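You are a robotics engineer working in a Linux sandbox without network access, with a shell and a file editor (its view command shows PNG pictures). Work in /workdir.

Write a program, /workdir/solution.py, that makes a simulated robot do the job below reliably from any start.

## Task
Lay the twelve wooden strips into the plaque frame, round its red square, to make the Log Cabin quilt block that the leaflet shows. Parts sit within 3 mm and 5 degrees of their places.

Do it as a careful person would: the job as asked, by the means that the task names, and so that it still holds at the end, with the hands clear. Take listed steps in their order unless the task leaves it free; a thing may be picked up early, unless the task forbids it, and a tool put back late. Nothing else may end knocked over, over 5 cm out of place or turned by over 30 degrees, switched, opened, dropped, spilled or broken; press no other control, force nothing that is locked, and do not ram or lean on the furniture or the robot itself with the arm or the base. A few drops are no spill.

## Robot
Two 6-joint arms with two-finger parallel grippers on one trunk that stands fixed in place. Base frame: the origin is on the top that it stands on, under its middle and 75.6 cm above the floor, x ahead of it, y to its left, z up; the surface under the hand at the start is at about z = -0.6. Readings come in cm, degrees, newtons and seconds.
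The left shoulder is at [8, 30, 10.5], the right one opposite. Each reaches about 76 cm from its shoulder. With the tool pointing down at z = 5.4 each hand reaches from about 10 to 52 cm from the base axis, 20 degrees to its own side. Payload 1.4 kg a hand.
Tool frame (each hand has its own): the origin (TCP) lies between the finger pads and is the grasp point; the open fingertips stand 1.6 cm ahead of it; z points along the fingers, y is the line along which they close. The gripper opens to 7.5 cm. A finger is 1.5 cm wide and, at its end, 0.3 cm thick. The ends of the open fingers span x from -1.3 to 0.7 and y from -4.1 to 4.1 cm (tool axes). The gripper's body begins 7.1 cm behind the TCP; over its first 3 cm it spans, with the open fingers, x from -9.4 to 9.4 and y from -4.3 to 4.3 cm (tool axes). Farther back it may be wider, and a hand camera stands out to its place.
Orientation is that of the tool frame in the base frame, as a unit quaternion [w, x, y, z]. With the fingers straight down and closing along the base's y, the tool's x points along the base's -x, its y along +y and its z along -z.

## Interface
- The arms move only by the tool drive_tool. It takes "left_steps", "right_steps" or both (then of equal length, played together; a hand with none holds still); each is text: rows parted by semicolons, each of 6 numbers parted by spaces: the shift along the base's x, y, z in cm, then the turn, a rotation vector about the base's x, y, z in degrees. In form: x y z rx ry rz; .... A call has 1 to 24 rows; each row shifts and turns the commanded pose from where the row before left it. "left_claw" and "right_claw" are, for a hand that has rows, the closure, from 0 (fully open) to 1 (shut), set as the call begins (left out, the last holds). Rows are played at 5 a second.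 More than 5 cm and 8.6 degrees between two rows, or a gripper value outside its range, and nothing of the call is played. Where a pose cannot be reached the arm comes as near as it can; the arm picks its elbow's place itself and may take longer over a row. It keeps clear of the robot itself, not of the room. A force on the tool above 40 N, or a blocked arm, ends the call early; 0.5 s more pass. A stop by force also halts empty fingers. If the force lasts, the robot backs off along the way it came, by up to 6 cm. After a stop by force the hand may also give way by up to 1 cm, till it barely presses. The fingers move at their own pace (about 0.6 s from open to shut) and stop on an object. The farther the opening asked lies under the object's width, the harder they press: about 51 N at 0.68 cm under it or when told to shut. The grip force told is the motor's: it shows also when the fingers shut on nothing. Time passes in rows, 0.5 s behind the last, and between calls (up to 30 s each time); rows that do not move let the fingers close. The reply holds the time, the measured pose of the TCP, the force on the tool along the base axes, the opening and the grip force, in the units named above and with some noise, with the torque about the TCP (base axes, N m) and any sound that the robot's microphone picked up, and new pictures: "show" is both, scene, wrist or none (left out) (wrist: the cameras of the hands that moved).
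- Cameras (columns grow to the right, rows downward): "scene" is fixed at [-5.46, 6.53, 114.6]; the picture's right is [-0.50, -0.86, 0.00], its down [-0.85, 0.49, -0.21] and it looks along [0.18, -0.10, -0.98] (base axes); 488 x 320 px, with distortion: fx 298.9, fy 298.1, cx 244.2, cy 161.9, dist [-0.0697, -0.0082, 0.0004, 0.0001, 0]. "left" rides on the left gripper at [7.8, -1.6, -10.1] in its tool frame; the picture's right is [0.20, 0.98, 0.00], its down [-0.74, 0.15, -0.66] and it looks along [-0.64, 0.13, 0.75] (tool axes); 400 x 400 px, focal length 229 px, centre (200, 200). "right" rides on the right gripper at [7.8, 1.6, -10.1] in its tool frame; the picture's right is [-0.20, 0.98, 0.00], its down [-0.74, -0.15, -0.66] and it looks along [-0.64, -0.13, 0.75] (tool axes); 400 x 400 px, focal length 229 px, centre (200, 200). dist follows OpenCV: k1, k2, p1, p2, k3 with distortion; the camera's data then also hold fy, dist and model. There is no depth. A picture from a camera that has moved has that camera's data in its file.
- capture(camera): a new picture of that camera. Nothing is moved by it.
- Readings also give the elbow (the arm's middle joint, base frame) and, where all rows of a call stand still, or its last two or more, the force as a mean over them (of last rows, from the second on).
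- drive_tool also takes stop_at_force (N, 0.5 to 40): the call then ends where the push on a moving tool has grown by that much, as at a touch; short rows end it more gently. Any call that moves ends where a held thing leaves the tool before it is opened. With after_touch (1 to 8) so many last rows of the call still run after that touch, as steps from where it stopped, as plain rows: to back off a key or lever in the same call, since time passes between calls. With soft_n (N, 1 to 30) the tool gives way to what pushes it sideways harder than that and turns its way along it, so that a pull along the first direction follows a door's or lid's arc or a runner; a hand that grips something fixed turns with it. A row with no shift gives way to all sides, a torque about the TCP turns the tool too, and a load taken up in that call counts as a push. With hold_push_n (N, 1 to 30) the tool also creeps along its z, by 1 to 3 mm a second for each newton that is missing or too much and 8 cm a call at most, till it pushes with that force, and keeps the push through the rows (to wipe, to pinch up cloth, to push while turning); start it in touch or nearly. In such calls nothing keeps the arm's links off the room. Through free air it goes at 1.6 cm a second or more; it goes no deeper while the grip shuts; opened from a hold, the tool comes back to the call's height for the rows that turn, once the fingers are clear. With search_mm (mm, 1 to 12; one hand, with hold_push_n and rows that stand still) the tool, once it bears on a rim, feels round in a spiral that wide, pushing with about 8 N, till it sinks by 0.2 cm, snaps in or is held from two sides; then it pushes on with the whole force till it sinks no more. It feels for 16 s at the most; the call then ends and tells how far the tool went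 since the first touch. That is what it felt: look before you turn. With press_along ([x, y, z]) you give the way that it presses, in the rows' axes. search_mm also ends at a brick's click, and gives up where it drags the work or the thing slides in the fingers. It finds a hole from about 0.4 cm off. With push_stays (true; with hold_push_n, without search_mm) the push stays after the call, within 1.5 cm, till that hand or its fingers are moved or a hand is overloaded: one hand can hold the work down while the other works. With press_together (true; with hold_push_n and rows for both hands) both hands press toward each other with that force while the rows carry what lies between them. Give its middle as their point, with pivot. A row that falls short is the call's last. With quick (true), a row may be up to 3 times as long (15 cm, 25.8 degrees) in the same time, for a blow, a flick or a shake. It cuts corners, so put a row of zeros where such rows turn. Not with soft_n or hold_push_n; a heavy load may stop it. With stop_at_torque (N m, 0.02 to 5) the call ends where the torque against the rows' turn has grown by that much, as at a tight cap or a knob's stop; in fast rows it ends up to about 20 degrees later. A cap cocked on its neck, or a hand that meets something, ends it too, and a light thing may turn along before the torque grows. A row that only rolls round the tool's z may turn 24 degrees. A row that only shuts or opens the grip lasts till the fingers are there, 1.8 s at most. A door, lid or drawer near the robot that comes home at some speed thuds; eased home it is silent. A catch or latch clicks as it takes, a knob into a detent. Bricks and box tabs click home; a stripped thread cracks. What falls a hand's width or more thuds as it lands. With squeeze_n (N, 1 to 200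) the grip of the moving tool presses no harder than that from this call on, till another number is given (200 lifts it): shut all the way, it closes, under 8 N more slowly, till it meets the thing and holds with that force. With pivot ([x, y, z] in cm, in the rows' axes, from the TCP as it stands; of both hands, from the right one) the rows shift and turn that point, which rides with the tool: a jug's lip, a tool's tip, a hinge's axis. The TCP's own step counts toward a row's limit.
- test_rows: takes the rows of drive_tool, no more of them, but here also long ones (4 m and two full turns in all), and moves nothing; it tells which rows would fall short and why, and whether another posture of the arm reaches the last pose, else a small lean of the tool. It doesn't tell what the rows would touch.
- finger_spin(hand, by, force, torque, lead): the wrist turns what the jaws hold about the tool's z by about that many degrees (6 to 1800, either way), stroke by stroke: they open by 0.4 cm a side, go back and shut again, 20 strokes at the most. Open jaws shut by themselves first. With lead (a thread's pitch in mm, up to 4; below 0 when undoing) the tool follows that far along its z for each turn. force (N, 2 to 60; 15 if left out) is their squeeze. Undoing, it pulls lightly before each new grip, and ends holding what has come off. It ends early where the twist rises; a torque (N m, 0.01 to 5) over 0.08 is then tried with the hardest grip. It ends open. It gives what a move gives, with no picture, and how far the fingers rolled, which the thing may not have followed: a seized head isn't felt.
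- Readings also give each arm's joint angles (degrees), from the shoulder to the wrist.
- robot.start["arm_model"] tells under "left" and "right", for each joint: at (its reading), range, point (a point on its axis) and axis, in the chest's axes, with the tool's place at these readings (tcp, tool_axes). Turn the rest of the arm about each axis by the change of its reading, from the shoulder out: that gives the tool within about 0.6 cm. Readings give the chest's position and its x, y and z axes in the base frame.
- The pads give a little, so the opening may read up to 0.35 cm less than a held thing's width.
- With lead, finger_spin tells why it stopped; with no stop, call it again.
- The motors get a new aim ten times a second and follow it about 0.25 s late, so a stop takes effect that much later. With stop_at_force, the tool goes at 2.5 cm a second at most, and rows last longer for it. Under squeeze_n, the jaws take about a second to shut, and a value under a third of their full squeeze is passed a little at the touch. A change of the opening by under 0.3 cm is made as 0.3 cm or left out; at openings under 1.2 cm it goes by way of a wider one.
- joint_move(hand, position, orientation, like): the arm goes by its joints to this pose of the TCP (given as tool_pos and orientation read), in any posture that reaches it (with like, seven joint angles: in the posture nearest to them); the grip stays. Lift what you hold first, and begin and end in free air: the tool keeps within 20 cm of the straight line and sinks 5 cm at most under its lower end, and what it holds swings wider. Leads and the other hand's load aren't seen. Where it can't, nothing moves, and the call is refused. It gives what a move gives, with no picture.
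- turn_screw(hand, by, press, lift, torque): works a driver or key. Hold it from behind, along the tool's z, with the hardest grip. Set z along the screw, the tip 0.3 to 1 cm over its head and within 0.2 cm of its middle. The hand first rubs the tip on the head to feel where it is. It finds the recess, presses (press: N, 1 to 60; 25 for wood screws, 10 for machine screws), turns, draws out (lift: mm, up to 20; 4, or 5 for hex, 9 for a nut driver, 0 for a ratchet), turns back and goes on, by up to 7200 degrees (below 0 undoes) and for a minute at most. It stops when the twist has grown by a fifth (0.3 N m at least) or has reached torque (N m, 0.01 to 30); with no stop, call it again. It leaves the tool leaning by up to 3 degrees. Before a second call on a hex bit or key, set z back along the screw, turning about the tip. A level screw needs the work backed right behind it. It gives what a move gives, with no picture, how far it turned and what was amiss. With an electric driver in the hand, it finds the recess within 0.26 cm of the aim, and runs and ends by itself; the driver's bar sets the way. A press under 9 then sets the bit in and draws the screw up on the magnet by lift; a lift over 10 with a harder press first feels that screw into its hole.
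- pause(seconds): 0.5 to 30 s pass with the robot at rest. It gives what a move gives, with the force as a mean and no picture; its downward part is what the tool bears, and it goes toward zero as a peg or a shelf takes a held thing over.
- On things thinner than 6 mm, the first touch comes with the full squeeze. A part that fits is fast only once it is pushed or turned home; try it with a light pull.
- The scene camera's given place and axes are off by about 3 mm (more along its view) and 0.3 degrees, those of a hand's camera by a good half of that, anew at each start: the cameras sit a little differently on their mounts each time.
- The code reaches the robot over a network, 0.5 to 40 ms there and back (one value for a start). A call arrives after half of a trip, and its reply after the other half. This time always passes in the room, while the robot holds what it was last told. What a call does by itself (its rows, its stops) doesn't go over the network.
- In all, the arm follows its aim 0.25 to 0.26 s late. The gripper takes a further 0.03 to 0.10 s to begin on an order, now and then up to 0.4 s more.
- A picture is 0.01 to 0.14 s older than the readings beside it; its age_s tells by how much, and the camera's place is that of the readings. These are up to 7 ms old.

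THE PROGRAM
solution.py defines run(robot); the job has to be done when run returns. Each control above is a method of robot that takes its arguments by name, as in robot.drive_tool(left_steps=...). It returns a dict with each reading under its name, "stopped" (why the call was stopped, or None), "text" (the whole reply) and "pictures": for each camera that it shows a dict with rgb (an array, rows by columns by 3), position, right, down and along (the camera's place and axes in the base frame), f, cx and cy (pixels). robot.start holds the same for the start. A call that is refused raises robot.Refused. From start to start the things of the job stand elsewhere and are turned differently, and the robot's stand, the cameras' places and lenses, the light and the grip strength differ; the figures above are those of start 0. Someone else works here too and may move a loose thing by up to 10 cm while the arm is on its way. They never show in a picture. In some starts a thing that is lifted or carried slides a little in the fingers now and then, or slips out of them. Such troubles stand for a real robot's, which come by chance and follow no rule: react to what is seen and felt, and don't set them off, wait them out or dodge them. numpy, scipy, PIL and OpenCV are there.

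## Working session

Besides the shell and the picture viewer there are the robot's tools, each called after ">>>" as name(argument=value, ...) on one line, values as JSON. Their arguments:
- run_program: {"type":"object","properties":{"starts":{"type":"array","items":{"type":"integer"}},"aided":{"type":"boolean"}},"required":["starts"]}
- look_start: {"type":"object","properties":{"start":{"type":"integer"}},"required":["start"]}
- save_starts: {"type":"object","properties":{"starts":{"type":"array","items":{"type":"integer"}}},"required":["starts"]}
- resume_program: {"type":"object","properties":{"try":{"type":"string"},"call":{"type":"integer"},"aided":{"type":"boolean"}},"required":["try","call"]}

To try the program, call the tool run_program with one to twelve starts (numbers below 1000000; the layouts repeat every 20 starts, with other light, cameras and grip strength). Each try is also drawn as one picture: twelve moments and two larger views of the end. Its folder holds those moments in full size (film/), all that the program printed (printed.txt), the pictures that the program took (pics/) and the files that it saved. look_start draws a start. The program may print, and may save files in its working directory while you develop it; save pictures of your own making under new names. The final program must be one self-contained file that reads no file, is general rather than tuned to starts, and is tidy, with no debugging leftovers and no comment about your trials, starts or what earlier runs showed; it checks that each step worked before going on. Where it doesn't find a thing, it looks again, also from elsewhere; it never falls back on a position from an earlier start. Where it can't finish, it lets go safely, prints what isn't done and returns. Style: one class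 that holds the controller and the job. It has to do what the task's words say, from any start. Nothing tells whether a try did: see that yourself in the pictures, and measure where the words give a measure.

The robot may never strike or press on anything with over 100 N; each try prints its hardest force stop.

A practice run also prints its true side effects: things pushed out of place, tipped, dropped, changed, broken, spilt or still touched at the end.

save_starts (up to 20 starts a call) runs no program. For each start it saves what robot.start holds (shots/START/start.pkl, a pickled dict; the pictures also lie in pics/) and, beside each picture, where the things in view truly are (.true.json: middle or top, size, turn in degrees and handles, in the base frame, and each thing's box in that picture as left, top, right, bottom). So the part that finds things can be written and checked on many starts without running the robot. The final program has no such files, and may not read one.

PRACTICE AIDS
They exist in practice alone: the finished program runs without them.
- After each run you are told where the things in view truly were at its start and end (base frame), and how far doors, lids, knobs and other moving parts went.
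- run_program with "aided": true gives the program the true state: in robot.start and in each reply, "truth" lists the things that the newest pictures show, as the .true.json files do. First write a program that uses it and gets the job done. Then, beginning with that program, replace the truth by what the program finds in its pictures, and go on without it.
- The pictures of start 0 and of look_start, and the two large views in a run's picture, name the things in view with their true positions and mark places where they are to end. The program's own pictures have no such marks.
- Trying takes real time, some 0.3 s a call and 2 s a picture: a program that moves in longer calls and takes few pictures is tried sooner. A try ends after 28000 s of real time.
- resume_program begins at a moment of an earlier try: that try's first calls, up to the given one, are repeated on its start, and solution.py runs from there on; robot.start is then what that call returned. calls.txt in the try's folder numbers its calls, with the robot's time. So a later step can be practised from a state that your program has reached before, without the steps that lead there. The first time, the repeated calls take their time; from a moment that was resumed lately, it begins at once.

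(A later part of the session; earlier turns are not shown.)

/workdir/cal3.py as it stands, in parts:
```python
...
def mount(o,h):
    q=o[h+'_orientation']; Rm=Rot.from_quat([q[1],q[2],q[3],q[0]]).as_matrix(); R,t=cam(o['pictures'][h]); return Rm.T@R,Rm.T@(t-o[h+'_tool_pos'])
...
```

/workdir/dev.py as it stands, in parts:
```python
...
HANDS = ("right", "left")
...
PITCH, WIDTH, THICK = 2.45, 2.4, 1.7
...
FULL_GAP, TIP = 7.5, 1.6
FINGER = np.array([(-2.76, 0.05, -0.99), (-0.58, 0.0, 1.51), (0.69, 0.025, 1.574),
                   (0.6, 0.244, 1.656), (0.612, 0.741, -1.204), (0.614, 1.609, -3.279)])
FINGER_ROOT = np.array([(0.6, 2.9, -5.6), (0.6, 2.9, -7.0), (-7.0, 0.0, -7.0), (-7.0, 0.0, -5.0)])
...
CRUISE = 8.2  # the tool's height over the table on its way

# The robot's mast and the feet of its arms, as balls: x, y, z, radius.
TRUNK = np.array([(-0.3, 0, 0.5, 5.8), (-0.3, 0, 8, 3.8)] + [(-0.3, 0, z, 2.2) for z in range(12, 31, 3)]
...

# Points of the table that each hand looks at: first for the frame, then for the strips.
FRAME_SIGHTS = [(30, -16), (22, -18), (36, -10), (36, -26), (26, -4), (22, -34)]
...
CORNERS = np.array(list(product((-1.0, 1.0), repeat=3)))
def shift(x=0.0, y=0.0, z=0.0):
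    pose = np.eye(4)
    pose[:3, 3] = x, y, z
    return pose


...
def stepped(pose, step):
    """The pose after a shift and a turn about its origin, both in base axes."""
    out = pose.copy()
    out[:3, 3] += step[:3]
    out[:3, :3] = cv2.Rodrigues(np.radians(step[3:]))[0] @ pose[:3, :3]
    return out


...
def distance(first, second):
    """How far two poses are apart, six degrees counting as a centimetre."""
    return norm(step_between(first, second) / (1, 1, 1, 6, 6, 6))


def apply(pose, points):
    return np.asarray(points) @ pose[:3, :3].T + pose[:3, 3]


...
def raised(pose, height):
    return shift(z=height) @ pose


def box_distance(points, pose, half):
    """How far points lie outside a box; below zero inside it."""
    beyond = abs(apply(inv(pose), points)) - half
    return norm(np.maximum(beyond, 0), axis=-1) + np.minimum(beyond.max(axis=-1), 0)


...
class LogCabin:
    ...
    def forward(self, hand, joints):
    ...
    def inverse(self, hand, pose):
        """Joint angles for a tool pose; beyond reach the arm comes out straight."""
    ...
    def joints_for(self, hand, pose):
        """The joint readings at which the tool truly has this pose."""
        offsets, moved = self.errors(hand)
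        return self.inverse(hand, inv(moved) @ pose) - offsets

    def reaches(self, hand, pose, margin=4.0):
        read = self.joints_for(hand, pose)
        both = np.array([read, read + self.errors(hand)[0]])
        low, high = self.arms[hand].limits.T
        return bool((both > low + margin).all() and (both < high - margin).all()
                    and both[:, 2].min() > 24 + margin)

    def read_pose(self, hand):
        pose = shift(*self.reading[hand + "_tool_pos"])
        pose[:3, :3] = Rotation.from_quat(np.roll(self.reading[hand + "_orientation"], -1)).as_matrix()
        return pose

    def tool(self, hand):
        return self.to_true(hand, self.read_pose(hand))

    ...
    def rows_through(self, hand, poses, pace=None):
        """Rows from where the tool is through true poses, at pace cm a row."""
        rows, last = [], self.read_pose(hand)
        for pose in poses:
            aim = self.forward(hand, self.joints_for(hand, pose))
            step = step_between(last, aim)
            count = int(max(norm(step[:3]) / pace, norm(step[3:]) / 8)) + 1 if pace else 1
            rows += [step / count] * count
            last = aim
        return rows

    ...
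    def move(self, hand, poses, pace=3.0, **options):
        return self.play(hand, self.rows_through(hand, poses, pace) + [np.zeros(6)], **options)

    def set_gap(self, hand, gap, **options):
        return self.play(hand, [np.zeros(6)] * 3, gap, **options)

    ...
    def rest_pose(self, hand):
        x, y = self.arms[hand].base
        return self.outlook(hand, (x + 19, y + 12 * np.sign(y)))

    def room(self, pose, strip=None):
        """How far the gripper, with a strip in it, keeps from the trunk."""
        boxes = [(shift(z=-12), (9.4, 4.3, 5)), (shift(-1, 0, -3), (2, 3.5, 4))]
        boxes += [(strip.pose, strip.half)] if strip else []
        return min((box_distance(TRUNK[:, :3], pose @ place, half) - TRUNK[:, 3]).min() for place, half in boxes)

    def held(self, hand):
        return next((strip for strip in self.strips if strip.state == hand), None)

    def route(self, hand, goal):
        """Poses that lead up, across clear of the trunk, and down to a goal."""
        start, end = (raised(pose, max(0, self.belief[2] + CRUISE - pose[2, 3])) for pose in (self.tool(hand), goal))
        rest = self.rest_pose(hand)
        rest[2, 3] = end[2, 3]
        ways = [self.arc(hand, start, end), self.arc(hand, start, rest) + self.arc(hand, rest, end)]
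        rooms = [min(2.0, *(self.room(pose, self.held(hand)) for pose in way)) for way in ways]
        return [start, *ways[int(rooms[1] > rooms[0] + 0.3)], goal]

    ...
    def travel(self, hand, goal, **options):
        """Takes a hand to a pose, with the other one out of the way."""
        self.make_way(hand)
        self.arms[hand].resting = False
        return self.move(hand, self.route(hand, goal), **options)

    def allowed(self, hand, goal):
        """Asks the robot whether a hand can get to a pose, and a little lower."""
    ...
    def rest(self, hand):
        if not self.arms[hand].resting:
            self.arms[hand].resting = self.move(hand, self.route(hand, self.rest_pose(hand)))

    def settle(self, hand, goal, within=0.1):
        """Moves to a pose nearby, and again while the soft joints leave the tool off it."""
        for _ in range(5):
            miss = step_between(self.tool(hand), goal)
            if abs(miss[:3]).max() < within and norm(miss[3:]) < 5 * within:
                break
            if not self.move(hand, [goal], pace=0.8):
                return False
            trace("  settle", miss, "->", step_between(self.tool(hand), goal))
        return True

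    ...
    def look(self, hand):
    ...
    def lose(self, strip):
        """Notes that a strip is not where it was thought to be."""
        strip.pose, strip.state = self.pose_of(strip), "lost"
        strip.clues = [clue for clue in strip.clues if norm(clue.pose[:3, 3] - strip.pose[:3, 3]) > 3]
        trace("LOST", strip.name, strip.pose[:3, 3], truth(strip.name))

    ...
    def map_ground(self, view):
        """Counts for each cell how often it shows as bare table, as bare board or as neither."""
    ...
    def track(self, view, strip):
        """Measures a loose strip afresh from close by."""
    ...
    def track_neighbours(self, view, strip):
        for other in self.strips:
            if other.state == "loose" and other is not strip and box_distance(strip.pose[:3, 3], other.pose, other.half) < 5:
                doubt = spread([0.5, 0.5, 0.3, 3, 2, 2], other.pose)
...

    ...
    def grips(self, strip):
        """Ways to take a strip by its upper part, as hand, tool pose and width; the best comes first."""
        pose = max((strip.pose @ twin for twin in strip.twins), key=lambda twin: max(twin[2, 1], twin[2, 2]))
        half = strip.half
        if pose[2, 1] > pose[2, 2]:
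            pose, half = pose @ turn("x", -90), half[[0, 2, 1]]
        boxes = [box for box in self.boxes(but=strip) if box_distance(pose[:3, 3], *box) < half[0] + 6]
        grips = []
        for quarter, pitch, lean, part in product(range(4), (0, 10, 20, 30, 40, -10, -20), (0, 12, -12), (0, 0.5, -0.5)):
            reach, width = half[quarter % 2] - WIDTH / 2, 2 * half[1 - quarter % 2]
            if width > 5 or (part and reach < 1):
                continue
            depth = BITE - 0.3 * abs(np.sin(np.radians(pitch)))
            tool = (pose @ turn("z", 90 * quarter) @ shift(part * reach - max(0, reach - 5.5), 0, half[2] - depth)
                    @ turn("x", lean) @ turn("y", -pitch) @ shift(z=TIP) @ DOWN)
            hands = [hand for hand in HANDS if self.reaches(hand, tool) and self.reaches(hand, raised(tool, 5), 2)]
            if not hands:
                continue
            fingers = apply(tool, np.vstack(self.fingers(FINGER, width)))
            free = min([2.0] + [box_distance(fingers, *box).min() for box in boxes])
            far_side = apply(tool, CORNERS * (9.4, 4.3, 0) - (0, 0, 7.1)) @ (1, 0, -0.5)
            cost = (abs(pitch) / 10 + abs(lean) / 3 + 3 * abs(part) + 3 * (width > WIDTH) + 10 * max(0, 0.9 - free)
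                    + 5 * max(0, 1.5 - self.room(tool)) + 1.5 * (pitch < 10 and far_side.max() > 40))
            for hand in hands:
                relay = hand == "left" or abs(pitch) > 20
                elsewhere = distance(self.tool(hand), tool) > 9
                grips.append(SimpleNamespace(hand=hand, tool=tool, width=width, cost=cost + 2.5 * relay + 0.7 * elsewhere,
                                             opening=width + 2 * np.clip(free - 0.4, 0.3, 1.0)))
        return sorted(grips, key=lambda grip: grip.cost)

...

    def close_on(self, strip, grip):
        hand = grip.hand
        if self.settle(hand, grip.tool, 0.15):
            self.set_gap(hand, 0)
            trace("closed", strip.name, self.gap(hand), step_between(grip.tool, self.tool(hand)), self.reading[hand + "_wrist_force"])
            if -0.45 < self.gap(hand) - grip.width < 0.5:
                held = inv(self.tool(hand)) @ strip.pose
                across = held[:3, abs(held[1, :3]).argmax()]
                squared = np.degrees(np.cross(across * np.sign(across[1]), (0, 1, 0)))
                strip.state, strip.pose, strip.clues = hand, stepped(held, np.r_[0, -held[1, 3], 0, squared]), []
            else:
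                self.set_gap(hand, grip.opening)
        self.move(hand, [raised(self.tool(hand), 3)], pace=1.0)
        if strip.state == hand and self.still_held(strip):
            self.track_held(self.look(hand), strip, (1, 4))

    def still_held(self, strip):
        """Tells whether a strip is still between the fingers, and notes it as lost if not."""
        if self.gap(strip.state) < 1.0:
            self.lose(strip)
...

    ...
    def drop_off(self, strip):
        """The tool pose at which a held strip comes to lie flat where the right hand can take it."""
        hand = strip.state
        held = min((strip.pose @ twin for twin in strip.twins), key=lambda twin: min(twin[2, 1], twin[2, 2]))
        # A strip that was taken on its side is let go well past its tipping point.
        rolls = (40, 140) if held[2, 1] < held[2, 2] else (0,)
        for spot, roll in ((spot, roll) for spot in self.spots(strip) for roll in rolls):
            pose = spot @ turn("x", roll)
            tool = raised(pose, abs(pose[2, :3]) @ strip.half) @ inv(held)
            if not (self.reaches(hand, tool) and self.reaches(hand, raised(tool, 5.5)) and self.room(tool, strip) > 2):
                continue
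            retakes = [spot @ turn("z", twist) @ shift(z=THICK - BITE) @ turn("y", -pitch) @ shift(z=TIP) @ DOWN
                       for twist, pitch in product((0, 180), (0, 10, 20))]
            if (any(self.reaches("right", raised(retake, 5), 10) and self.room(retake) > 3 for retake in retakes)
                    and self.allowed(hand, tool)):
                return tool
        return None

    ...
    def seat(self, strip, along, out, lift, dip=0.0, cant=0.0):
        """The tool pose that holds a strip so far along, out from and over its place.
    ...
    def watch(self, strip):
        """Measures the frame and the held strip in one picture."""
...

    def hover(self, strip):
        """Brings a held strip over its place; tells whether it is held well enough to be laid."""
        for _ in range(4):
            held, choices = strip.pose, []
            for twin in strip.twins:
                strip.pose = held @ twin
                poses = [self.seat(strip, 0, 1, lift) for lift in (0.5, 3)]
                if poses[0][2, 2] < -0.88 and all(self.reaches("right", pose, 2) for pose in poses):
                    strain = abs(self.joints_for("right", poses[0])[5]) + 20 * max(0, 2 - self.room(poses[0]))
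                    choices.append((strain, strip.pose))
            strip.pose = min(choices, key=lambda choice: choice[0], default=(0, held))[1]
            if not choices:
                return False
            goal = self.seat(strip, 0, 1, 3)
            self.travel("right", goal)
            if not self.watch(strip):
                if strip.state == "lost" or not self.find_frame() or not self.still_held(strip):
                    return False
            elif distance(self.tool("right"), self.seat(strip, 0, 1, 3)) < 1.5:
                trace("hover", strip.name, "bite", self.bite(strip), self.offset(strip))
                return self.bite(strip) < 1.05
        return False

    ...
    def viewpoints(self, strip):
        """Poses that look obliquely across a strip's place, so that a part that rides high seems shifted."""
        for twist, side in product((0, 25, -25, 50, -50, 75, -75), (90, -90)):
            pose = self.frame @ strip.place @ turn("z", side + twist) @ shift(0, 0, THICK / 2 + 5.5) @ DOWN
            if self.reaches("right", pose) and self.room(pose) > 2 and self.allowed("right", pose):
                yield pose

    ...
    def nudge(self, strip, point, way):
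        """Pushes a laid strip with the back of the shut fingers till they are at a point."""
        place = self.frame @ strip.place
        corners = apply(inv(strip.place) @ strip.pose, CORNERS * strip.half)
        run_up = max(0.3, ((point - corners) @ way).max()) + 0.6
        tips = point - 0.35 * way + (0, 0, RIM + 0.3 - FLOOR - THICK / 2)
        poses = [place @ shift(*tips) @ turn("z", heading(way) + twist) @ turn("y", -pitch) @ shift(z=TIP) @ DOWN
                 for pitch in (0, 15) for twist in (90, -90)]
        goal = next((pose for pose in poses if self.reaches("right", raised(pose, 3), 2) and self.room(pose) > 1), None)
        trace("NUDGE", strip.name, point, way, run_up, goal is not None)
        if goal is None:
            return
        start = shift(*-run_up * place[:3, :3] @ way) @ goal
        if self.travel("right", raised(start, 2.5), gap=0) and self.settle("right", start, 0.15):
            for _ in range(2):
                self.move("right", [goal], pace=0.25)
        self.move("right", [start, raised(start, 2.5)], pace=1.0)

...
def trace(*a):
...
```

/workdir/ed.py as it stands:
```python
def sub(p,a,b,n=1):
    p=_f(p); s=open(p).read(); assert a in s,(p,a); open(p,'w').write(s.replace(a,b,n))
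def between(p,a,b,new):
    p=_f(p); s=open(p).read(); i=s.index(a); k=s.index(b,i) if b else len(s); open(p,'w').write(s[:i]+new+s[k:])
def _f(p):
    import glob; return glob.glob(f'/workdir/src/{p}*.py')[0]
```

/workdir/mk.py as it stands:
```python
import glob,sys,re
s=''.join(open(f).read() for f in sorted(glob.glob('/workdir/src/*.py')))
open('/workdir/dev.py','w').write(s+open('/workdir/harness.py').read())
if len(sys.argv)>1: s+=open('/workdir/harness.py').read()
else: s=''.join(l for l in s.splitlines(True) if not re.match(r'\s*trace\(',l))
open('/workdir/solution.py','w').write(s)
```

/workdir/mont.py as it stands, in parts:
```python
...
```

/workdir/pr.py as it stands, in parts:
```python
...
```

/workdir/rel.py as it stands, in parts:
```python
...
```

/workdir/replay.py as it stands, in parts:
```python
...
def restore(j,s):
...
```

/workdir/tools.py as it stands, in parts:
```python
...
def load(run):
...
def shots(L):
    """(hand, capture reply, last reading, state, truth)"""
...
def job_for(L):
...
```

```bash
cd /workdir && export OMP_NUM_THREADS=1 OPENBLAS_NUM_THREADS=1 && cat > pr2.py <<'E'
from pr import *
from scipy.optimize import least_squares
from numpy.linalg import norm
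np.set_printoptions(precision=2,suppress=True,linewidth=200)
P=[];G=[];K=[];TG=[]
for tag,gap,poses,i,short,why in D:
    if i is None or 'joint' in why:
        for p in poses[:i][::2]: P.append(p);G.append(gap);K.append(1);TG.append(tag)
        continue
    if i==0: P.append(poses[0]);G.append(gap);K.append(-1);TG.append(tag); continue
    p=poses[i].copy(); p[:3,3]+=(poses[i-1][:3,3]-p[:3,3])*short; P.append(p);G.append(gap);K.append(0);TG.append(tag)
P=np.array(P);G=np.array(G);K=np.array(K)
# balls: x,y,z,r ; sliding ones mirrored with the gap
S0=np.array([(0,0.3,1,.8),(0,2,-6,1.8),(-5,1,-6,1.5)],float)
F0=np.array([(7.8,1.6,-10.1,3),(-6,0,-10,4),(0,0,-11,4)],float)
O0=np.array([(0,0,5.5,1.0),(0,0,3.3,11),(0,0,2,40),(6,30,7,1.5),(6,30,5,8),(6,30,5,16)],float)
def unpack(x): return x[:12].reshape(-1,4),x[12:12+F0.size].reshape(-1,4),x[12+F0.size:].reshape(-1,4)
other=np.array([t[0]=='other' for t in TG])
def dist(x,full=False):
    S,F,O=unpack(x); n=len(P)
    B=np.concatenate([(S[None]+G[:,None,None]/2*np.array([0,1,0,0]))*(1,s,1,1) for s in(-1,1)]+[np.broadcast_to(F,(n,)+F.shape)],1)
    W=np.einsum('nij,nkj->nki',P[:,:3,:3],B[...,:3])+P[:,None,:3,3]; W[...,1]=abs(W[...,1])
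    b=np.stack([norm(W[:,:,None,:2]-O[:,:2],axis=3)-O[:,2],W[:,:,None,2]-O[:,3]],3)
    d=norm(np.maximum(b,0),axis=3)+np.minimum(b.max(3),0)-B[:,:,None,3]
    d[~other,:,5]=99
    return d if full else d.min((1,2))
x0=np.r_[S0.ravel(),F0.ravel(),O0.ravel()]
def res(x):
    d=dist(x); r=np.where(K==0,d,np.where(K>0,np.minimum(d,0),np.maximum(d,0)))
    return np.r_[r,(x-x0)*.15]
best=None; rng=np.random.default_rng(0)
for k in range(12):
    s=least_squares(res,x0+rng.normal(size=len(x0))*(k>0)*.7,loss='soft_l1',f_scale=.5,max_nfev=40)
    if best is None or s.cost<best.cost: best=s
for a in unpack(best.x): print(a)
r=res(best.x)[:len(P)]; print(best.cost,np.percentile(r[K==0],[0,2,10,50,90,98,100]))
d=dist(best.x,True)
print(collections.Counter((TG[i][0],)+tuple(int(v) for v in np.unravel_index(d[i].argmin(),d[i].shape)) for i in np.flatnonzero(K==0)))
for i in np.argsort(-abs(r))[:10]: print(TG[i],round(G[i]),K[i],r[i].round(1))
E
python3 pr2.py
```

```text
[[-0.11 -0.22 -0.88  5.59]
 [ 1.93  4.84 -6.58  2.51]
 [-8.8   1.03 -8.87  5.67]]
[[  8.2    0.85 -10.39   5.88]
 [ -5.53  -0.75 -11.49   9.61]
 [ -0.    -0.   -11.     4.  ]]
[[-1.59  0.1   2.86  2.91]
 [ 1.03  1.37 -2.71 10.91]
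 [-0.58  1.43 -4.1  40.  ]
 [-2.2  29.88 10.45  3.73]
 [ 6.21 30.05  2.07 12.74]
 [ 6.38 27.98 -0.64 16.93]]
30.89137752833074 [-1.37 -0.99 -0.5  -0.    0.51  0.94  1.21]
Counter({('own', 0, 3): 56, ('own', 6, 4): 52, ('own', 3, 3): 43, ('own', 0, 4): 29, ('own', 3, 4): 26, ('mast', 3, 0): 18, ('own', 1, 4): 16, ('own', 4, 4): 13, ('mast', 6, 1): 12, ('mast', 6, 2): 12, ('mast', 5, 1): 11, ('mast', 7, 1): 9, ('mast', 3, 1): 9, ('own', 7, 4): 8, ('mast', 0, 0): 8, ('mast', 7, 2): 8, ('other', 7, 5): 7, ('other', 3, 3): 7, ('own', 6, 3): 6, ('other', 7, 4): 6, ('other', 5, 4): 5, ('other', 3, 4): 5, ('other', 0, 3): 4, ('other', 2, 4): 4, ('own', 1, 3): 3, ('own', 4, 3): 3, ('other', 5, 5): 3, ('mast', 5, 2): 3, ('own', 7, 3): 2, ('mast', 0, 1): 2, ('other', 0, 4): 2, ('other', 2, 5): 2, ('own', 2, 3): 1, ('own', 5, 2): 1})
('mast', 30, 8, 45, 0) 0 0 -1.4
('other', -50, 2, -90, 0) 4 0 -1.3
('other', -50, 8, 90, 0) 7 0 -1.2
('own', -80, 12, 45, 20) 0 0 1.2
('own', -80, 2, -45, -20) 7 0 -1.2
('own', -80, 2, 0, -20) 7 0 -1.2
('own', 80, 12, 0, 0) 0 0 1.1
('other', -50, 2, -90, 0) 7 0 -1.1
('own', 0, 5, 90, 0) 0 0 1.1
('own', 80, 12, 0, 0) 7 0 1.1
```

```bash
cd /workdir && export OMP_NUM_THREADS=1 OPENBLAS_NUM_THREADS=1 && python3 - <<'E'
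s=open('pr2.py').read()
s=s.replace("O0=np.array([(0,0,5.5,1.0),(0,0,3.3,11),(0,0,2,40),(6,30,7,1.5),(6,30,5,8),(6,30,5,16)],float)","O0=np.array([(0,0,6,1.0,0,0),(0,0,4,11,0,0),(0,0,2.7,40,0,0),(3,30,1,2,7,9),(6,30,5.5,8,0,0),(6,30,5.5,16,0,0)],float)")
s=s.replace("x[12+F0.size:].reshape(-1,4)","x[12+F0.size:].reshape(-1,6)")
s=s.replace("norm(W[:,:,None,:2]-O[:,:2],axis=3)","norm(np.maximum(abs(W[:,:,None,:2]-O[:,:2])-O[:,4:],0),axis=3)")
s=s.replace("(x-x0)*.15","(x-x0)*WT").replace("def res(x):","wo=np.ones((6,6))*.3; wo[:,:2]=5; wo[:,4:]=20; wo[3]=(.3,20,5,.3,.3,.3); WT=np.r_[np.tile((.3,.3,.3,1),6),wo.ravel()]\ndef res(x):")
s=s.replace("(k>0)*.7","(k>0)*.3/WT")
open('pr2.py','w').write(s)
E
python3 pr2.py | cut -c1-900
```

```text
[[ 0.53 -0.3  -1.29 -0.16]
 [-0.05  1.88 -7.67 -0.14]
 [-8.38  0.96 -7.54 -0.13]]
[[  7.37   0.46  -8.84  -0.03]
 [ -5.86   0.39 -11.96   2.36]
 [ -0.88   0.06 -12.13   2.59]]
[[ 0.   -0.    6.    1.    0.   -0.  ]
 [-0.03  0.05  4.85 12.71 -0.    0.  ]
 [-0.05  0.02  2.48 40.   -0.    0.  ]
 [ 7.26 30.    0.16 10.93 11.3  13.08]
 [ 5.91 30.05  7.67 13.48 -0.    0.  ]
 [ 6.   30.    5.57 16.03  0.    0.  ]]
29.179468210859397 [-1.89 -0.98 -0.25 -0.    0.39  0.8   2.26]
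Counter({('own', 0, 3): 102, ('own', 6, 3): 38, ('own', 0, 4): 29, ('own', 3, 3): 20, ('mast', 4, 1): 20, ('own', 3, 4): 19, ('other', 0, 3): 19, ('own', 6, 4): 15, ('mast', 6, 2): 15, ('mast', 5, 1): 13, ('mast', 6, 1): 12, ('mast', 3, 1): 10, ('mast', 7, 2): 8, ('own', 1, 4): 7, ('own', 5, 3): 6, ('own', 1, 3): 5, ('own', 2, 3): 5, ('own', 4, 4): 5, ('other', 3, 4): 5, ('mast', 8, 1): 4, ('mast', 7, 1): 4, ('other', 2, 3): 4, ('other', 4, 3): 4, ('own', 4, 3): 3, ('own', 7, 3): 3, ('other', 5, 3): 3, ('mast', 5, 2): 3, ('other', 4, 4): 3, ('mast', 8, 2): 2, ('other', 2, 4): 2, ('mast', 0, 1): 1, ('other', 6, 4): 1, ('other', 1, 3): 1, ('other', 5, 4): 1, ('other', 0, 4): 1, ('own', 8, 3): 1, ('own', 5, 2): 1, ('other', 3, 3): 1})
('own', -80, 12, 0, 20) 0 0 2.3
('own', -80, 12, 0, 20) 7 0 2.3
('own', -80, 12, 0, 20) 4 0 2.3
('mast', 30, 2, -90, 0) 0 0 -1.9
('mast', 30, 2, -90, 0) 4 0 -1.9
('mast', 30, 2, -90, 0) 7 0 -1.9
('mast', -60, 5, -45, 0) 7 0 1.5
('mast', 0, 2, -90, 0) 7 0 -1.5
('mast', 0, 8, -45, 0) 7 0 -1.4
('mast', 0, 2, -90, 0) 4 0 -1.3
```

```bash
cd /workdir && export OMP_NUM_THREADS=1 OPENBLAS_NUM_THREADS=1 && python3 - <<'E'
s=open('pr2.py').read()
i=s.index('# balls'); k=s.index('best=None')
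s=s[:i]+'''
S0=np.array([(0,0.3,1.6,0),(.6,.75,-1.2,0),(.6,1.7,-3.4,0),(.6,2.8,-5.6,0),(.6,2.8,-7.2,0),(-2.8,0,-1,0),(-7,0,-5,0)],float)
F0=np.array([(7.8,1.6,-10.1,2.2),(-6,0,-10,4),(0,0,-11,4)],float)
O0=np.array([(0,0,0,0,0,0,6.),(0,0,0,0,0,9,4.2),(0,0,0,0,0,40,2.7),(6,30,0,3,10,5,.8),(6,30,10.5,0,0,0,6.7)],float)
def unpack(x): return x[:S0.size].reshape(-1,4),x[S0.size:S0.size+F0.size].reshape(-1,4),x[S0.size+F0.size:].reshape(-1,7)
keep=np.array([t[0]!='other' for t in TG]); P=P[keep];G=G[keep];K=K[keep];TG=[t for t in TG if t[0]!='other']
def dist(x,full=False):
    S,F,O=unpack(x); n=len(P)
    B=np.concatenate([(S[None]+G[:,None,None]/2*np.array([0,1,0,0]))*(1,s,1,1) for s in(-1,1)]+[np.broadcast_to(F,(n,)+F.shape)],1)
    W=np.einsum('nij,nkj->nki',P[:,:3,:3],B[...,:3])+P[:,None,:3,3]; W[...,1]=abs(W[...,1])
    b=abs(W[:,:,None]-O[:,:3])-O[:,3:6]
    d=norm(np.maximum(b,0),axis=3)+np.minimum(b.max(3),0)-B[:,:,None,3]-O[:,6]
    return d if full else d.min((1,2))
x0=np.r_[S0.ravel(),F0.ravel(),O0.ravel()]
wo=np.where(O0!=0,.5,30); wo[:,1]=30; wo[:,0]=2; wo[3,0]=.3; ws=np.ones(S0.shape)*3; ws[:,3]=30; ws[-1,:3]=.5
WT=np.r_[ws.ravel(),np.ones(F0.size)*.5,wo.ravel()]
def res(x):
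    d=dist(x); r=np.where(K==0,d,np.where(K>0,np.minimum(d,0),np.maximum(d,0)))
    return np.r_[r,(x-x0)*WT]
'''+s[k:].replace('range(12)','range(5)')
open('pr2.py','w').write(s)
E
python3 pr2.py | cut -c1-500
```

```text
[[ 0.62  0.    1.42  0.  ]
 [ 0.57  0.81 -1.15  0.  ]
 [ 0.61  1.51 -3.43 -0.  ]
 [ 0.57  2.43 -5.67 -0.  ]
 [ 0.58  2.48 -7.19 -0.  ]
 [-2.78  0.3  -0.96  0.  ]
 [-8.57  2.62 -4.44  0.  ]]
[[  8.01   0.91  -9.75   1.6 ]
 [ -5.96   0.47  -8.88   4.14]
 [ -1.15  -0.3  -10.81   4.18]]
[[-0.07  0.    0.   -0.    0.    0.    6.82]
 [-0.06  0.   -0.   -0.    0.    8.01  3.65]
 [-0.64  0.   -0.   -0.    0.   38.68  1.16]
 [ 4.78 30.    0.    3.04  9.58  5.03  1.67]
 [ 5.92 30.   10.   -0.   -0.   -0.    7.06]]
23.64617633017895 [-1.33 -0.78 -0.41 -0.    0.42  1.    1.39]
Counter({('own', 14, 4): 57, ('own', 0, 3): 36, ('own', 7, 3): 19, ('mast', 14, 2): 16, ('own', 7, 4): 15, ('mast', 7, 0): 15, ('own', 0, 4): 13, ('own', 1, 3): 12, ('own', 9, 4): 12, ('own', 2, 3): 11, ('own', 3, 4): 11, ('own', 16, 4): 10, ('mast', 13, 1): 10, ('own', 1, 4): 9, ('own', 10, 4): 9, ('mast', 15, 2): 9, ('own', 2, 4): 8, ('mast', 8, 0): 8, ('mast', 15, 1): 8, ('own', 8, 4): 7, ('own', 8, 3): 6, ('mast', 14, 1): 6, ('mast', 8, 1): 6, ('own', 3, 3): 5, ('mast', 0, 0): 5, ('own', 4, 
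('own', 0, 12, 0, 0) 7 0 1.4
('mast', 0, 8, -90, 0) 7 0 -1.3
('mast', -60, 8, 90, 0) 0 -1 1.3
('mast', 0, 8, -90, 0) 4 0 -1.2
('own', -80, 12, 45, 20) 0 0 1.2
('own', 80, 12, 0, 0) 7 0 1.2
('mast', 0, 8, -90, 0) 0 0 -1.1
('mast', 30, 2, -90, 0) 7 0 -1.1
('mast', 30, 8, 45, 0) 4 0 1.0
('own', 0, 5, 90, 0) 0 0 1.0
```

```bash
cd /workdir && python3 - <<'E'
from ed import *
between('00',"# The robot's mast","# Points of the table",'''# What the gripper keeps clear of, as boxes (middle, half sizes) with a rounded margin: the
# mast's foot, collar and pole, an arm's clamp and its shoulder. Balls stand for the gripper's body.
TRUNK = np.array([(0, 0, 0, 0, 0, 0, 6.8), (0, 0, 0, 0, 0, 8, 3.7), (0, 0, 0, 0, 0, 40, 1.2),
                  (4.8, 30, 0, 3, 9.6, 5, 1.7), (6, 30, 10, 0, 0, 0, 7)])
BODY = np.array([(8, 1, -9.8, 1.7), (8, -1, -9.8, 1.7), (-6, 0, -9, 4.2), (-1, 0, -11, 4.2)])

''')
between('10','    def room(','    def held(','''    def room(self, hand, pose, gap=WIDTH):
        """How far the gripper, with what it holds, keeps from the trunk."""
        points = np.vstack(self.fingers(np.vstack([FINGER, FINGER_ROOT]), gap))
        strip = self.held(hand)
        if strip:
            points = np.vstack([points, apply(strip.pose, np.linspace((-1, 0, 0), (1, 0, 0), 7) * strip.half)])
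        balls = np.vstack([np.insert(points, 3, 0, axis=1), BODY])
        middles = apply(self.forward(hand, self.joints_for(hand, pose)), balls[:, :3])
        middles[:, 1] = abs(middles[:, 1])
        beyond = np.maximum(abs(middles[:, None] - TRUNK[:, :3]) - TRUNK[:, 3:6], 0)
        return (norm(beyond, axis=2) - TRUNK[:, 6] - balls[:, 3:]).min()

''')
sub('10','''        rooms = [min(2.0, *(self.room(pose, self.held(hand)) for pose in way)) for way in ways]
''','''        rooms = [min(2.0, *(self.room(hand, pose, FULL_GAP) for pose in way)) for way in ways]
''')
sub('10','''    def read_pose(''','''    def eased(self, hand, pose):
        """The pose itself, or with the fingers tipped away from the arm as far as its joints ask for."""
        axis = np.cross(pose[:3, 3] - (*self.arms[hand].base, 0), (0, 0, 1))
        tipped = (stepped(pose, np.r_[0, 0, 0, degrees * axis / norm(axis)]) for degrees in range(30))
        return next((other for other in tipped if self.reaches(hand, other, 2.5)), pose)

    def read_pose(''')
sub('10','aim = self.forward(hand, self.joints_for(hand, pose))','aim = self.forward(hand, self.joints_for(hand, self.eased(hand, pose)))')
sub('10','''        start, end = (raised(pose, max(0, self.belief[2] + CRUISE - pose[2, 3])) for pose in (self.tool(hand), goal))
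''','''        start, end = (self.eased(hand, raised(pose, max(0, self.belief[2] + CRUISE - pose[2, 3])))
                      for pose in (self.tool(hand), goal))
''')
between('50','''            hands = [hand for hand in HANDS''','    def close_on(','''            hands = [hand for hand in HANDS if self.reaches(hand, tool) and self.reaches(hand, raised(tool, 2))]
            if not hands:
                continue
            fingers = apply(tool, np.vstack(self.fingers(FINGER, width)))
            free = min([2.0] + [box_distance(fingers, *box).min() for box in boxes])
            far_side = apply(tool, CORNERS * (9.4, 4.3, 0) - (0, 0, 7.1)) @ (1, 0, -0.5)
            cost = (abs(pitch) / 10 + abs(lean) / 3 + 3 * abs(part) + 3 * (width > WIDTH) + 10 * max(0, 0.9 - free)
                    + 1.5 * (pitch < 10 and far_side.max() > 40))
            for hand in hands:
                room = min(self.room(hand, raised(tool, height), width) for height in (0, 3))
                relay = hand == "left" or abs(pitch) > 20
                elsewhere = distance(self.tool(hand), tool) > 9
                opening = width + 2 * np.clip(min(free, room) - 0.4, 0.4, 1.0)
                grips.append(SimpleNamespace(
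                    hand=hand, tool=tool, width=width, opening=opening, wide=np.clip(width + 2 * room - 3, opening, FULL_GAP),
                    cost=cost + 4 * max(0, 1.5 - room) + 2.5 * relay + 0.7 * elsewhere))
        return sorted(grips, key=lambda grip: grip.cost)

    def vantage(self, strip, grip):
        """A pose over a grip from which the whole strip shows between the open fingers."""
        back = max(0, apply(inv(grip.tool) @ strip.pose, CORNERS * strip.half)[:, 0].max() - 4)
        aside = 3 * np.sign(self.arms[grip.hand].mount[1, 3]) * (grip.wide == FULL_GAP)
        poses = [raised(grip.tool, 5) @ shift(back * x, aside * y) for x, y in ((1, 1), (1, 0), (0.5, 0), (0, 0))]
        return next((pose for pose in poses if self.reaches(grip.hand, self.eased(grip.hand, pose), 2)
                     and self.room(grip.hand, pose, grip.wide) > 1.5), poses[-1])

    def best_grip(self, strip):
        grip = next((grip for grip in self.grips(strip)[:60] if self.allowed(grip.hand, grip.tool)), None)
        trace("grip", strip.name, grip and grip.hand, grip and np.r_[grip.cost, grip.opening, grip.wide], grip and self.inverse(grip.hand, grip.tool))
        return grip

    def pick(self, strip):
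        """Takes a loose strip, unless the two looks on the way down show it elsewhere than thought."""
        grip = self.best_grip(strip)
        if grip is None:
            for hand in HANDS:
                self.rest(hand)
                self.arms[hand].refused.clear()
            return self.lose(strip)
        hand = grip.hand
        self.travel(hand, self.vantage(strip, grip), gap=grip.wide)
        for leeway, height in ((4.0, 2.2), (1.3, 1.4)):
            view = self.look(hand)
            if not self.track(view, strip):
                return None
            self.track_neighbours(view, strip)
            self.map_ground(view)
            planned, grip = grip, self.best_grip(strip)
            if grip is None or grip.hand != hand or distance(planned.tool, grip.tool) > leeway:
                return None
            self.move(hand, [raised(grip.tool, height)], pace=height / 3, gap=grip.wide if height > 2 else grip.opening)
        return self.close_on(strip, grip)

''')
sub('50','''            else:
                self.set_gap(hand, grip.opening)
        self.move(hand, [raised(self.tool(hand), 3)], pace=1.0)
        if strip.state == hand and self.still_held(strip):
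''','''            else:
                self.set_gap(hand, grip.opening)
        self.move(hand, [raised(self.tool(hand), 3)], pace=1.0)
        if strip.state != hand:
            self.arms[hand].refused.append(grip.tool)
        elif self.still_held(strip):
''')
sub('50','self.reaches(hand, raised(tool, 5.5)) and self.room(tool, strip) > 2','self.reaches(hand, raised(tool, 4)) and self.room(hand, tool) > 2')
sub('50','self.room(retake) > 3','self.room("right", retake) > 3')
sub('10','self.move(hand, self.route(hand, self.rest_pose(hand)))','self.move(hand, self.route(hand, self.rest_pose(hand)), gap=0)')
between('60','''                poses = [self.seat(strip, 0, 1, lift)''','''            strip.pose = min(choices''','''                tool = self.seat(strip, 0, 0, 1)
                eased = self.eased("right", tool)
                if tool[2, 2] < -0.88 and self.reaches("right", eased, 2) and distance(tool, eased) < 0.9:
                    strain = abs(self.joints_for("right", tool)[5]) + 200 * distance(tool, eased)
                    choices.append((strain + 60 * max(0, 1.5 - self.room("right", tool)), strip.pose))
''')
sub('60','''            self.travel("right", goal)
            if not self.watch(strip):''','''            arrived = self.travel("right", goal)
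            if not self.watch(strip):''')
sub('60','''elif distance(self.tool("right"), self.seat(strip, 0, 1, 3)) < 1.5:''','''elif arrived and distance(goal, self.seat(strip, 0, 1, 3)) < 1.3:''')
sub('60','self.room(pose) > 2 and','self.room("right", pose) > 1.5 and')
sub('60','''if self.reaches("right", raised(pose, 3), 2) and self.room(pose) > 1)''','''if self.reaches("right", pose, 3) and self.room("right", pose, 0) > 0.5)''')
E
grep -n "room(" src/*.py | cut -c1-150; python3 mk.py dbg
python3 - <<'E'
from tools import *; from dev import *; from replay import restore
import time
for run,i,name in(('008_start11',78,'long teal'),('008_start18',40,'short teal'),('008_start15',30,'short teal')):
    L=load(run); S=shots(L); j=job_for(L); v=restore(j,S[i]); s=[x for x in j.strips if x.name==name][0]
    for x in j.strips:
        if x.state in HANDS: x.state='lost'
    t=time.time(); G=j.grips(s); print(time.time()-t)
    for g in G[:5]: print(g.hand,np.r_[g.cost,g.opening,g.wide,j.room(g.hand,g.tool,g.opening)],j.inverse(g.hand,g.tool))
E
```

```text
src/10_arm.py:144:    def room(self, hand, pose, gap=WIDTH):
src/10_arm.py:166:        rooms = [min(2.0, *(self.room(hand, pose, FULL_GAP) for pose in way)) for way in ways]
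src/50_carry.py:27:                room = min(self.room(hand, raised(tool, height), width) for height in (0, 3))
src/50_carry.py:42:                     and self.room(grip.hand, pose, grip.wide) > 1.5), poses[-1])
src/50_carry.py:126:            if not (self.reaches(hand, tool) and self.reaches(hand, raised(tool, 4)) and self.room(hand, tool) > 2):
src/50_carry.py:130:            if (any(self.reaches("right", raised(retake, 5), 10) and self.room("right", retake) > 3 for retake in retakes)
src/60_lay.py:39:                    choices.append((strain + 60 * max(0, 1.5 - self.room("right", tool)), strip.pose))
src/60_lay.py:116:            if self.reaches("right", pose) and self.room("right", pose) > 1.5 and self.allowed("right", pose):
src/60_lay.py:158:        goal = next((pose for pose in poses if self.reaches("right", pose, 3) and self.room("right", pose, 0) > 0.5), None)
0.07541680335998535
right [0.8  4.2  4.2  0.46] [-72.86 -27.42 149.29  56.8   91.9  -88.05]
right [1.35 4.4  4.4  0.47] [ -85.91  -26.73  147.41   59.53   81.74 -101.23]
right [1.5  4.4  4.4  0.66] [-77.88 -27.49 149.23  56.77  91.78 -93.07]
right [2.34 3.93 3.93 0.46] [-60.61 -23.79 150.06  55.34 101.83 -75.49]
right [2.5  4.4  4.4  0.77] [ -90.67  -25.7   146.78   59.82   81.79 -106.03]
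0.11103606224060059
left [3.82 3.94 3.94 1.17] [ 29.04 -33.7  151.99  61.75  90.2   82.16]
left [4.41 4.4  4.4  0.86] [ 78.3  -18.83 147.03  58.64  97.58 -48.13]
left [4.48 3.96 3.96 0.5 ] [ 68.56 -27.68 149.39  58.45  90.13 -58.32]
left [4.78 4.21 4.21 0.96] [ 26.11 -33.39 151.86  61.56  90.2   79.23]
left [5.   3.85 3.85 0.74] [ 14.89 -28.73 152.21  60.29  80.93  67.73]
0.12009072303771973
right [2.7  4.4  4.4  1.67] [76.13 40.24 78.68 76.44 79.26 30.34]
right [4.2  4.4  4.4  2.27] [75.69 41.47 76.54 77.42 79.38 29.9 ]
right [5.06 4.17 4.17 1.09] [76.59 39.03 80.74 75.5  79.14 30.78]
right [5.7  4.4  4.4  1.76] [73.79 26.19 98.19 56.77 74.32 28.2 ]
right [5.71 3.34 3.34 0.88] [77.86 32.35 87.7  66.48 84.22 33.29]
```

```bash
cd /workdir && python3 rel.py 008 | cut -c1-150; cat > st.py <<'E'
import sys,glob,re,collections
for f in sorted(glob.glob(f'runs/{sys.argv[1]}*/trace.txt')):
    t=open(f).read(); ab=lambda n:''.join(w[0] if i==0 else w[:2] for i,w in enumerate(n.split()))
    c=lambda k:' '.join(f'{ab(n)}{v if v>1 else ""}' for n,v in collections.Counter(re.findall(r'\] '+k+r' (\w+ \w+)',t)).items())
    steps=collections.Counter(re.findall(r'STEP (\w+ \w+)',t)); sd=collections.Counter(re.findall(r'set down (\w+ \w+)',t))
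    print(f.split('/')[1][9:],'| nudge',c('NUDGE'),'| lost',c('LOST'),'| found',c('found'),'| down',c('set down'),'| steps',' '.join(f'{ab(n)}{v}' for n,v in steps.items() if v>4+2*(sd[n]>0)),'| free',t.count(']   free'),'!!',t.count('!!'),'ref',t.count('refused'))
E
python3 st.py 008; grep -h "NUDGE.*\(orange\|purple\)" -B3 -A3 runs/008*/trace.txt | grep "laid \w* \w* \|NUDGE\|free" | cut -c1-170; grep -h refused runs/008_start14/trace.txt | cut -c1-250
```

```text
1 1 76 gap 2.28 rms d [0.12 0.16 1.82] mean end [0.03 0.07] hung 0
11 | nudge  | lost ste2 lte8 | found ste2 lte9 | down  | steps ste7 lte30 | free 0 !! 38 ref 24
14 | nudge ste lte lye sbl spu | lost  | found  | down ste lpu | steps scr5 | free 2 !! 0 ref 1
15 | nudge scr ste lte lye lor spu | lost lpu | found lpu | down scr ste | steps lpu5 | free 0 !! 0 ref 0
16 | nudge lcr sor | lost  | found sbl | down ste lye lpu | steps  | free 0 !! 0 ref 0
18 | nudge  | lost ste11 | found ste12 | down  | steps ste30 | free 0 !! 0 ref 24
5 | nudge scr2 lcr ste lte spu | lost lpu3 | found lpu3 | down lye lpu2 | steps lpu30 | free 0 !! 8 ref 6
7 | nudge scr2 ste lte lbl spu | lost  | found sbl | down  | steps lor9 | free 0 !! 0 ref 0
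9 | nudge ste lte sbl | lost  | found sbl | down  | steps  | free 1 !! 0 ref 0
[c415 p107] laid short purple 0.95 0.95 59 2 [ 0.36 -0.03  0.03 -0.01 -0.02 -0.6 ] free [] <[30.5, -11.0, 1.9] y4.0 t0>
[c415 p107] NUDGE short purple [ 7.33 -0.03  0.  ] [-1.  0.  0.] 0.97 True
[c425 p108] laid short purple 0.96 0.96 59 2 [ 0.18 -0.03  0.01 -0.01 -0.01 -0.58] free [] <[30.3, -11.0, 1.9] y4.0 t0>
[c405 p101] laid long orange 0.90 0.90 58 2 [ 0.59 -0.05  0.03  0.02 -0.06  0.64] free [] <[19.4, -21.7, 2.2] y-91.0 t0>
[c405 p101] NUDGE long orange [ 7.33 -0.05  0.  ] [-1.  0.  0.] 1.20 True
[c415 p102] laid long orange 0.90 0.90 59 2 [ 0.   -0.04  0.03  0.03 -0.03  0.38] free [] <[19.3, -22.3, 2.2] y-91.0 t0>
[c441 p108] laid short purple 0.96 0.96 59 2 [ 0.38 -0.03  0.03 -0.01 -0.04 -0.02] free [] <[25.9, -13.9, 2.2] y179.0 t0>
[c441 p108] NUDGE short purple [ 7.33 -0.03  0.  ] [-1.  0.  0.] 0.98 True
[c451 p109] laid short purple 0.97 0.97 59 2 [ 0.12 -0.    0.02  0.   -0.02  0.03] free [] <[25.7, -13.9, 2.2] y179.0 t0>
[c366 p94] laid short orange 0.92 0.92 55 2 [-0.38 -0.11  0.01 -0.03 -0.01 -0.02] free [] <[36.7, -17.7, 1.5] y19.0 t0>
[c366 p94] NUDGE short orange [-6.1  -0.11  0.  ] [1. 0. 0.] 0.98 True
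[c374 p95] laid short orange 0.93 0.93 55 2 [ 0.06 -0.14  0.01 -0.04 -0.02  0.01] free [] <[36.3, -17.9, 1.5] y19.0 t0>
[c448 p108] laid short purple 0.94 0.94 55 2 [ 0.37 -0.06  0.02 -0.05 -0.03 -0.02] free [] <[36.4, -5.0, 1.7] y3.0 t0>
[c448 p108] NUDGE short purple [ 7.33 -0.06  0.  ] [-1.  0.  0.] 0.97 True
[c437 p113] laid short purple 0.95 0.95 57 2 [ 0.39  0.04  0.03  0.03 -0.02 -0.36] free [] <[29.1, -14.6, 2.2] y-1.0 t0>
[c437 p113] NUDGE short purple [7.33 0.04 0.  ] [-1.  0.  0.] 1.00 True
[c447 p114] laid short purple 0.95 0.95 56 2 [ 0.13  0.05  0.01  0.03 -0.01 -0.28] free [] <[28.8, -14.6, 2.2] y-1.0 t0>
[c123 p41] refused right [10.48 12.84  2.8 ] right hand would fall short: row 4 (row 4: the arm would meet the robot's body; short by 0.5 cm and 0.0 degrees; no clear posture reaches the last pose from here; it does with the tool turned by [3.0, 15.0
```

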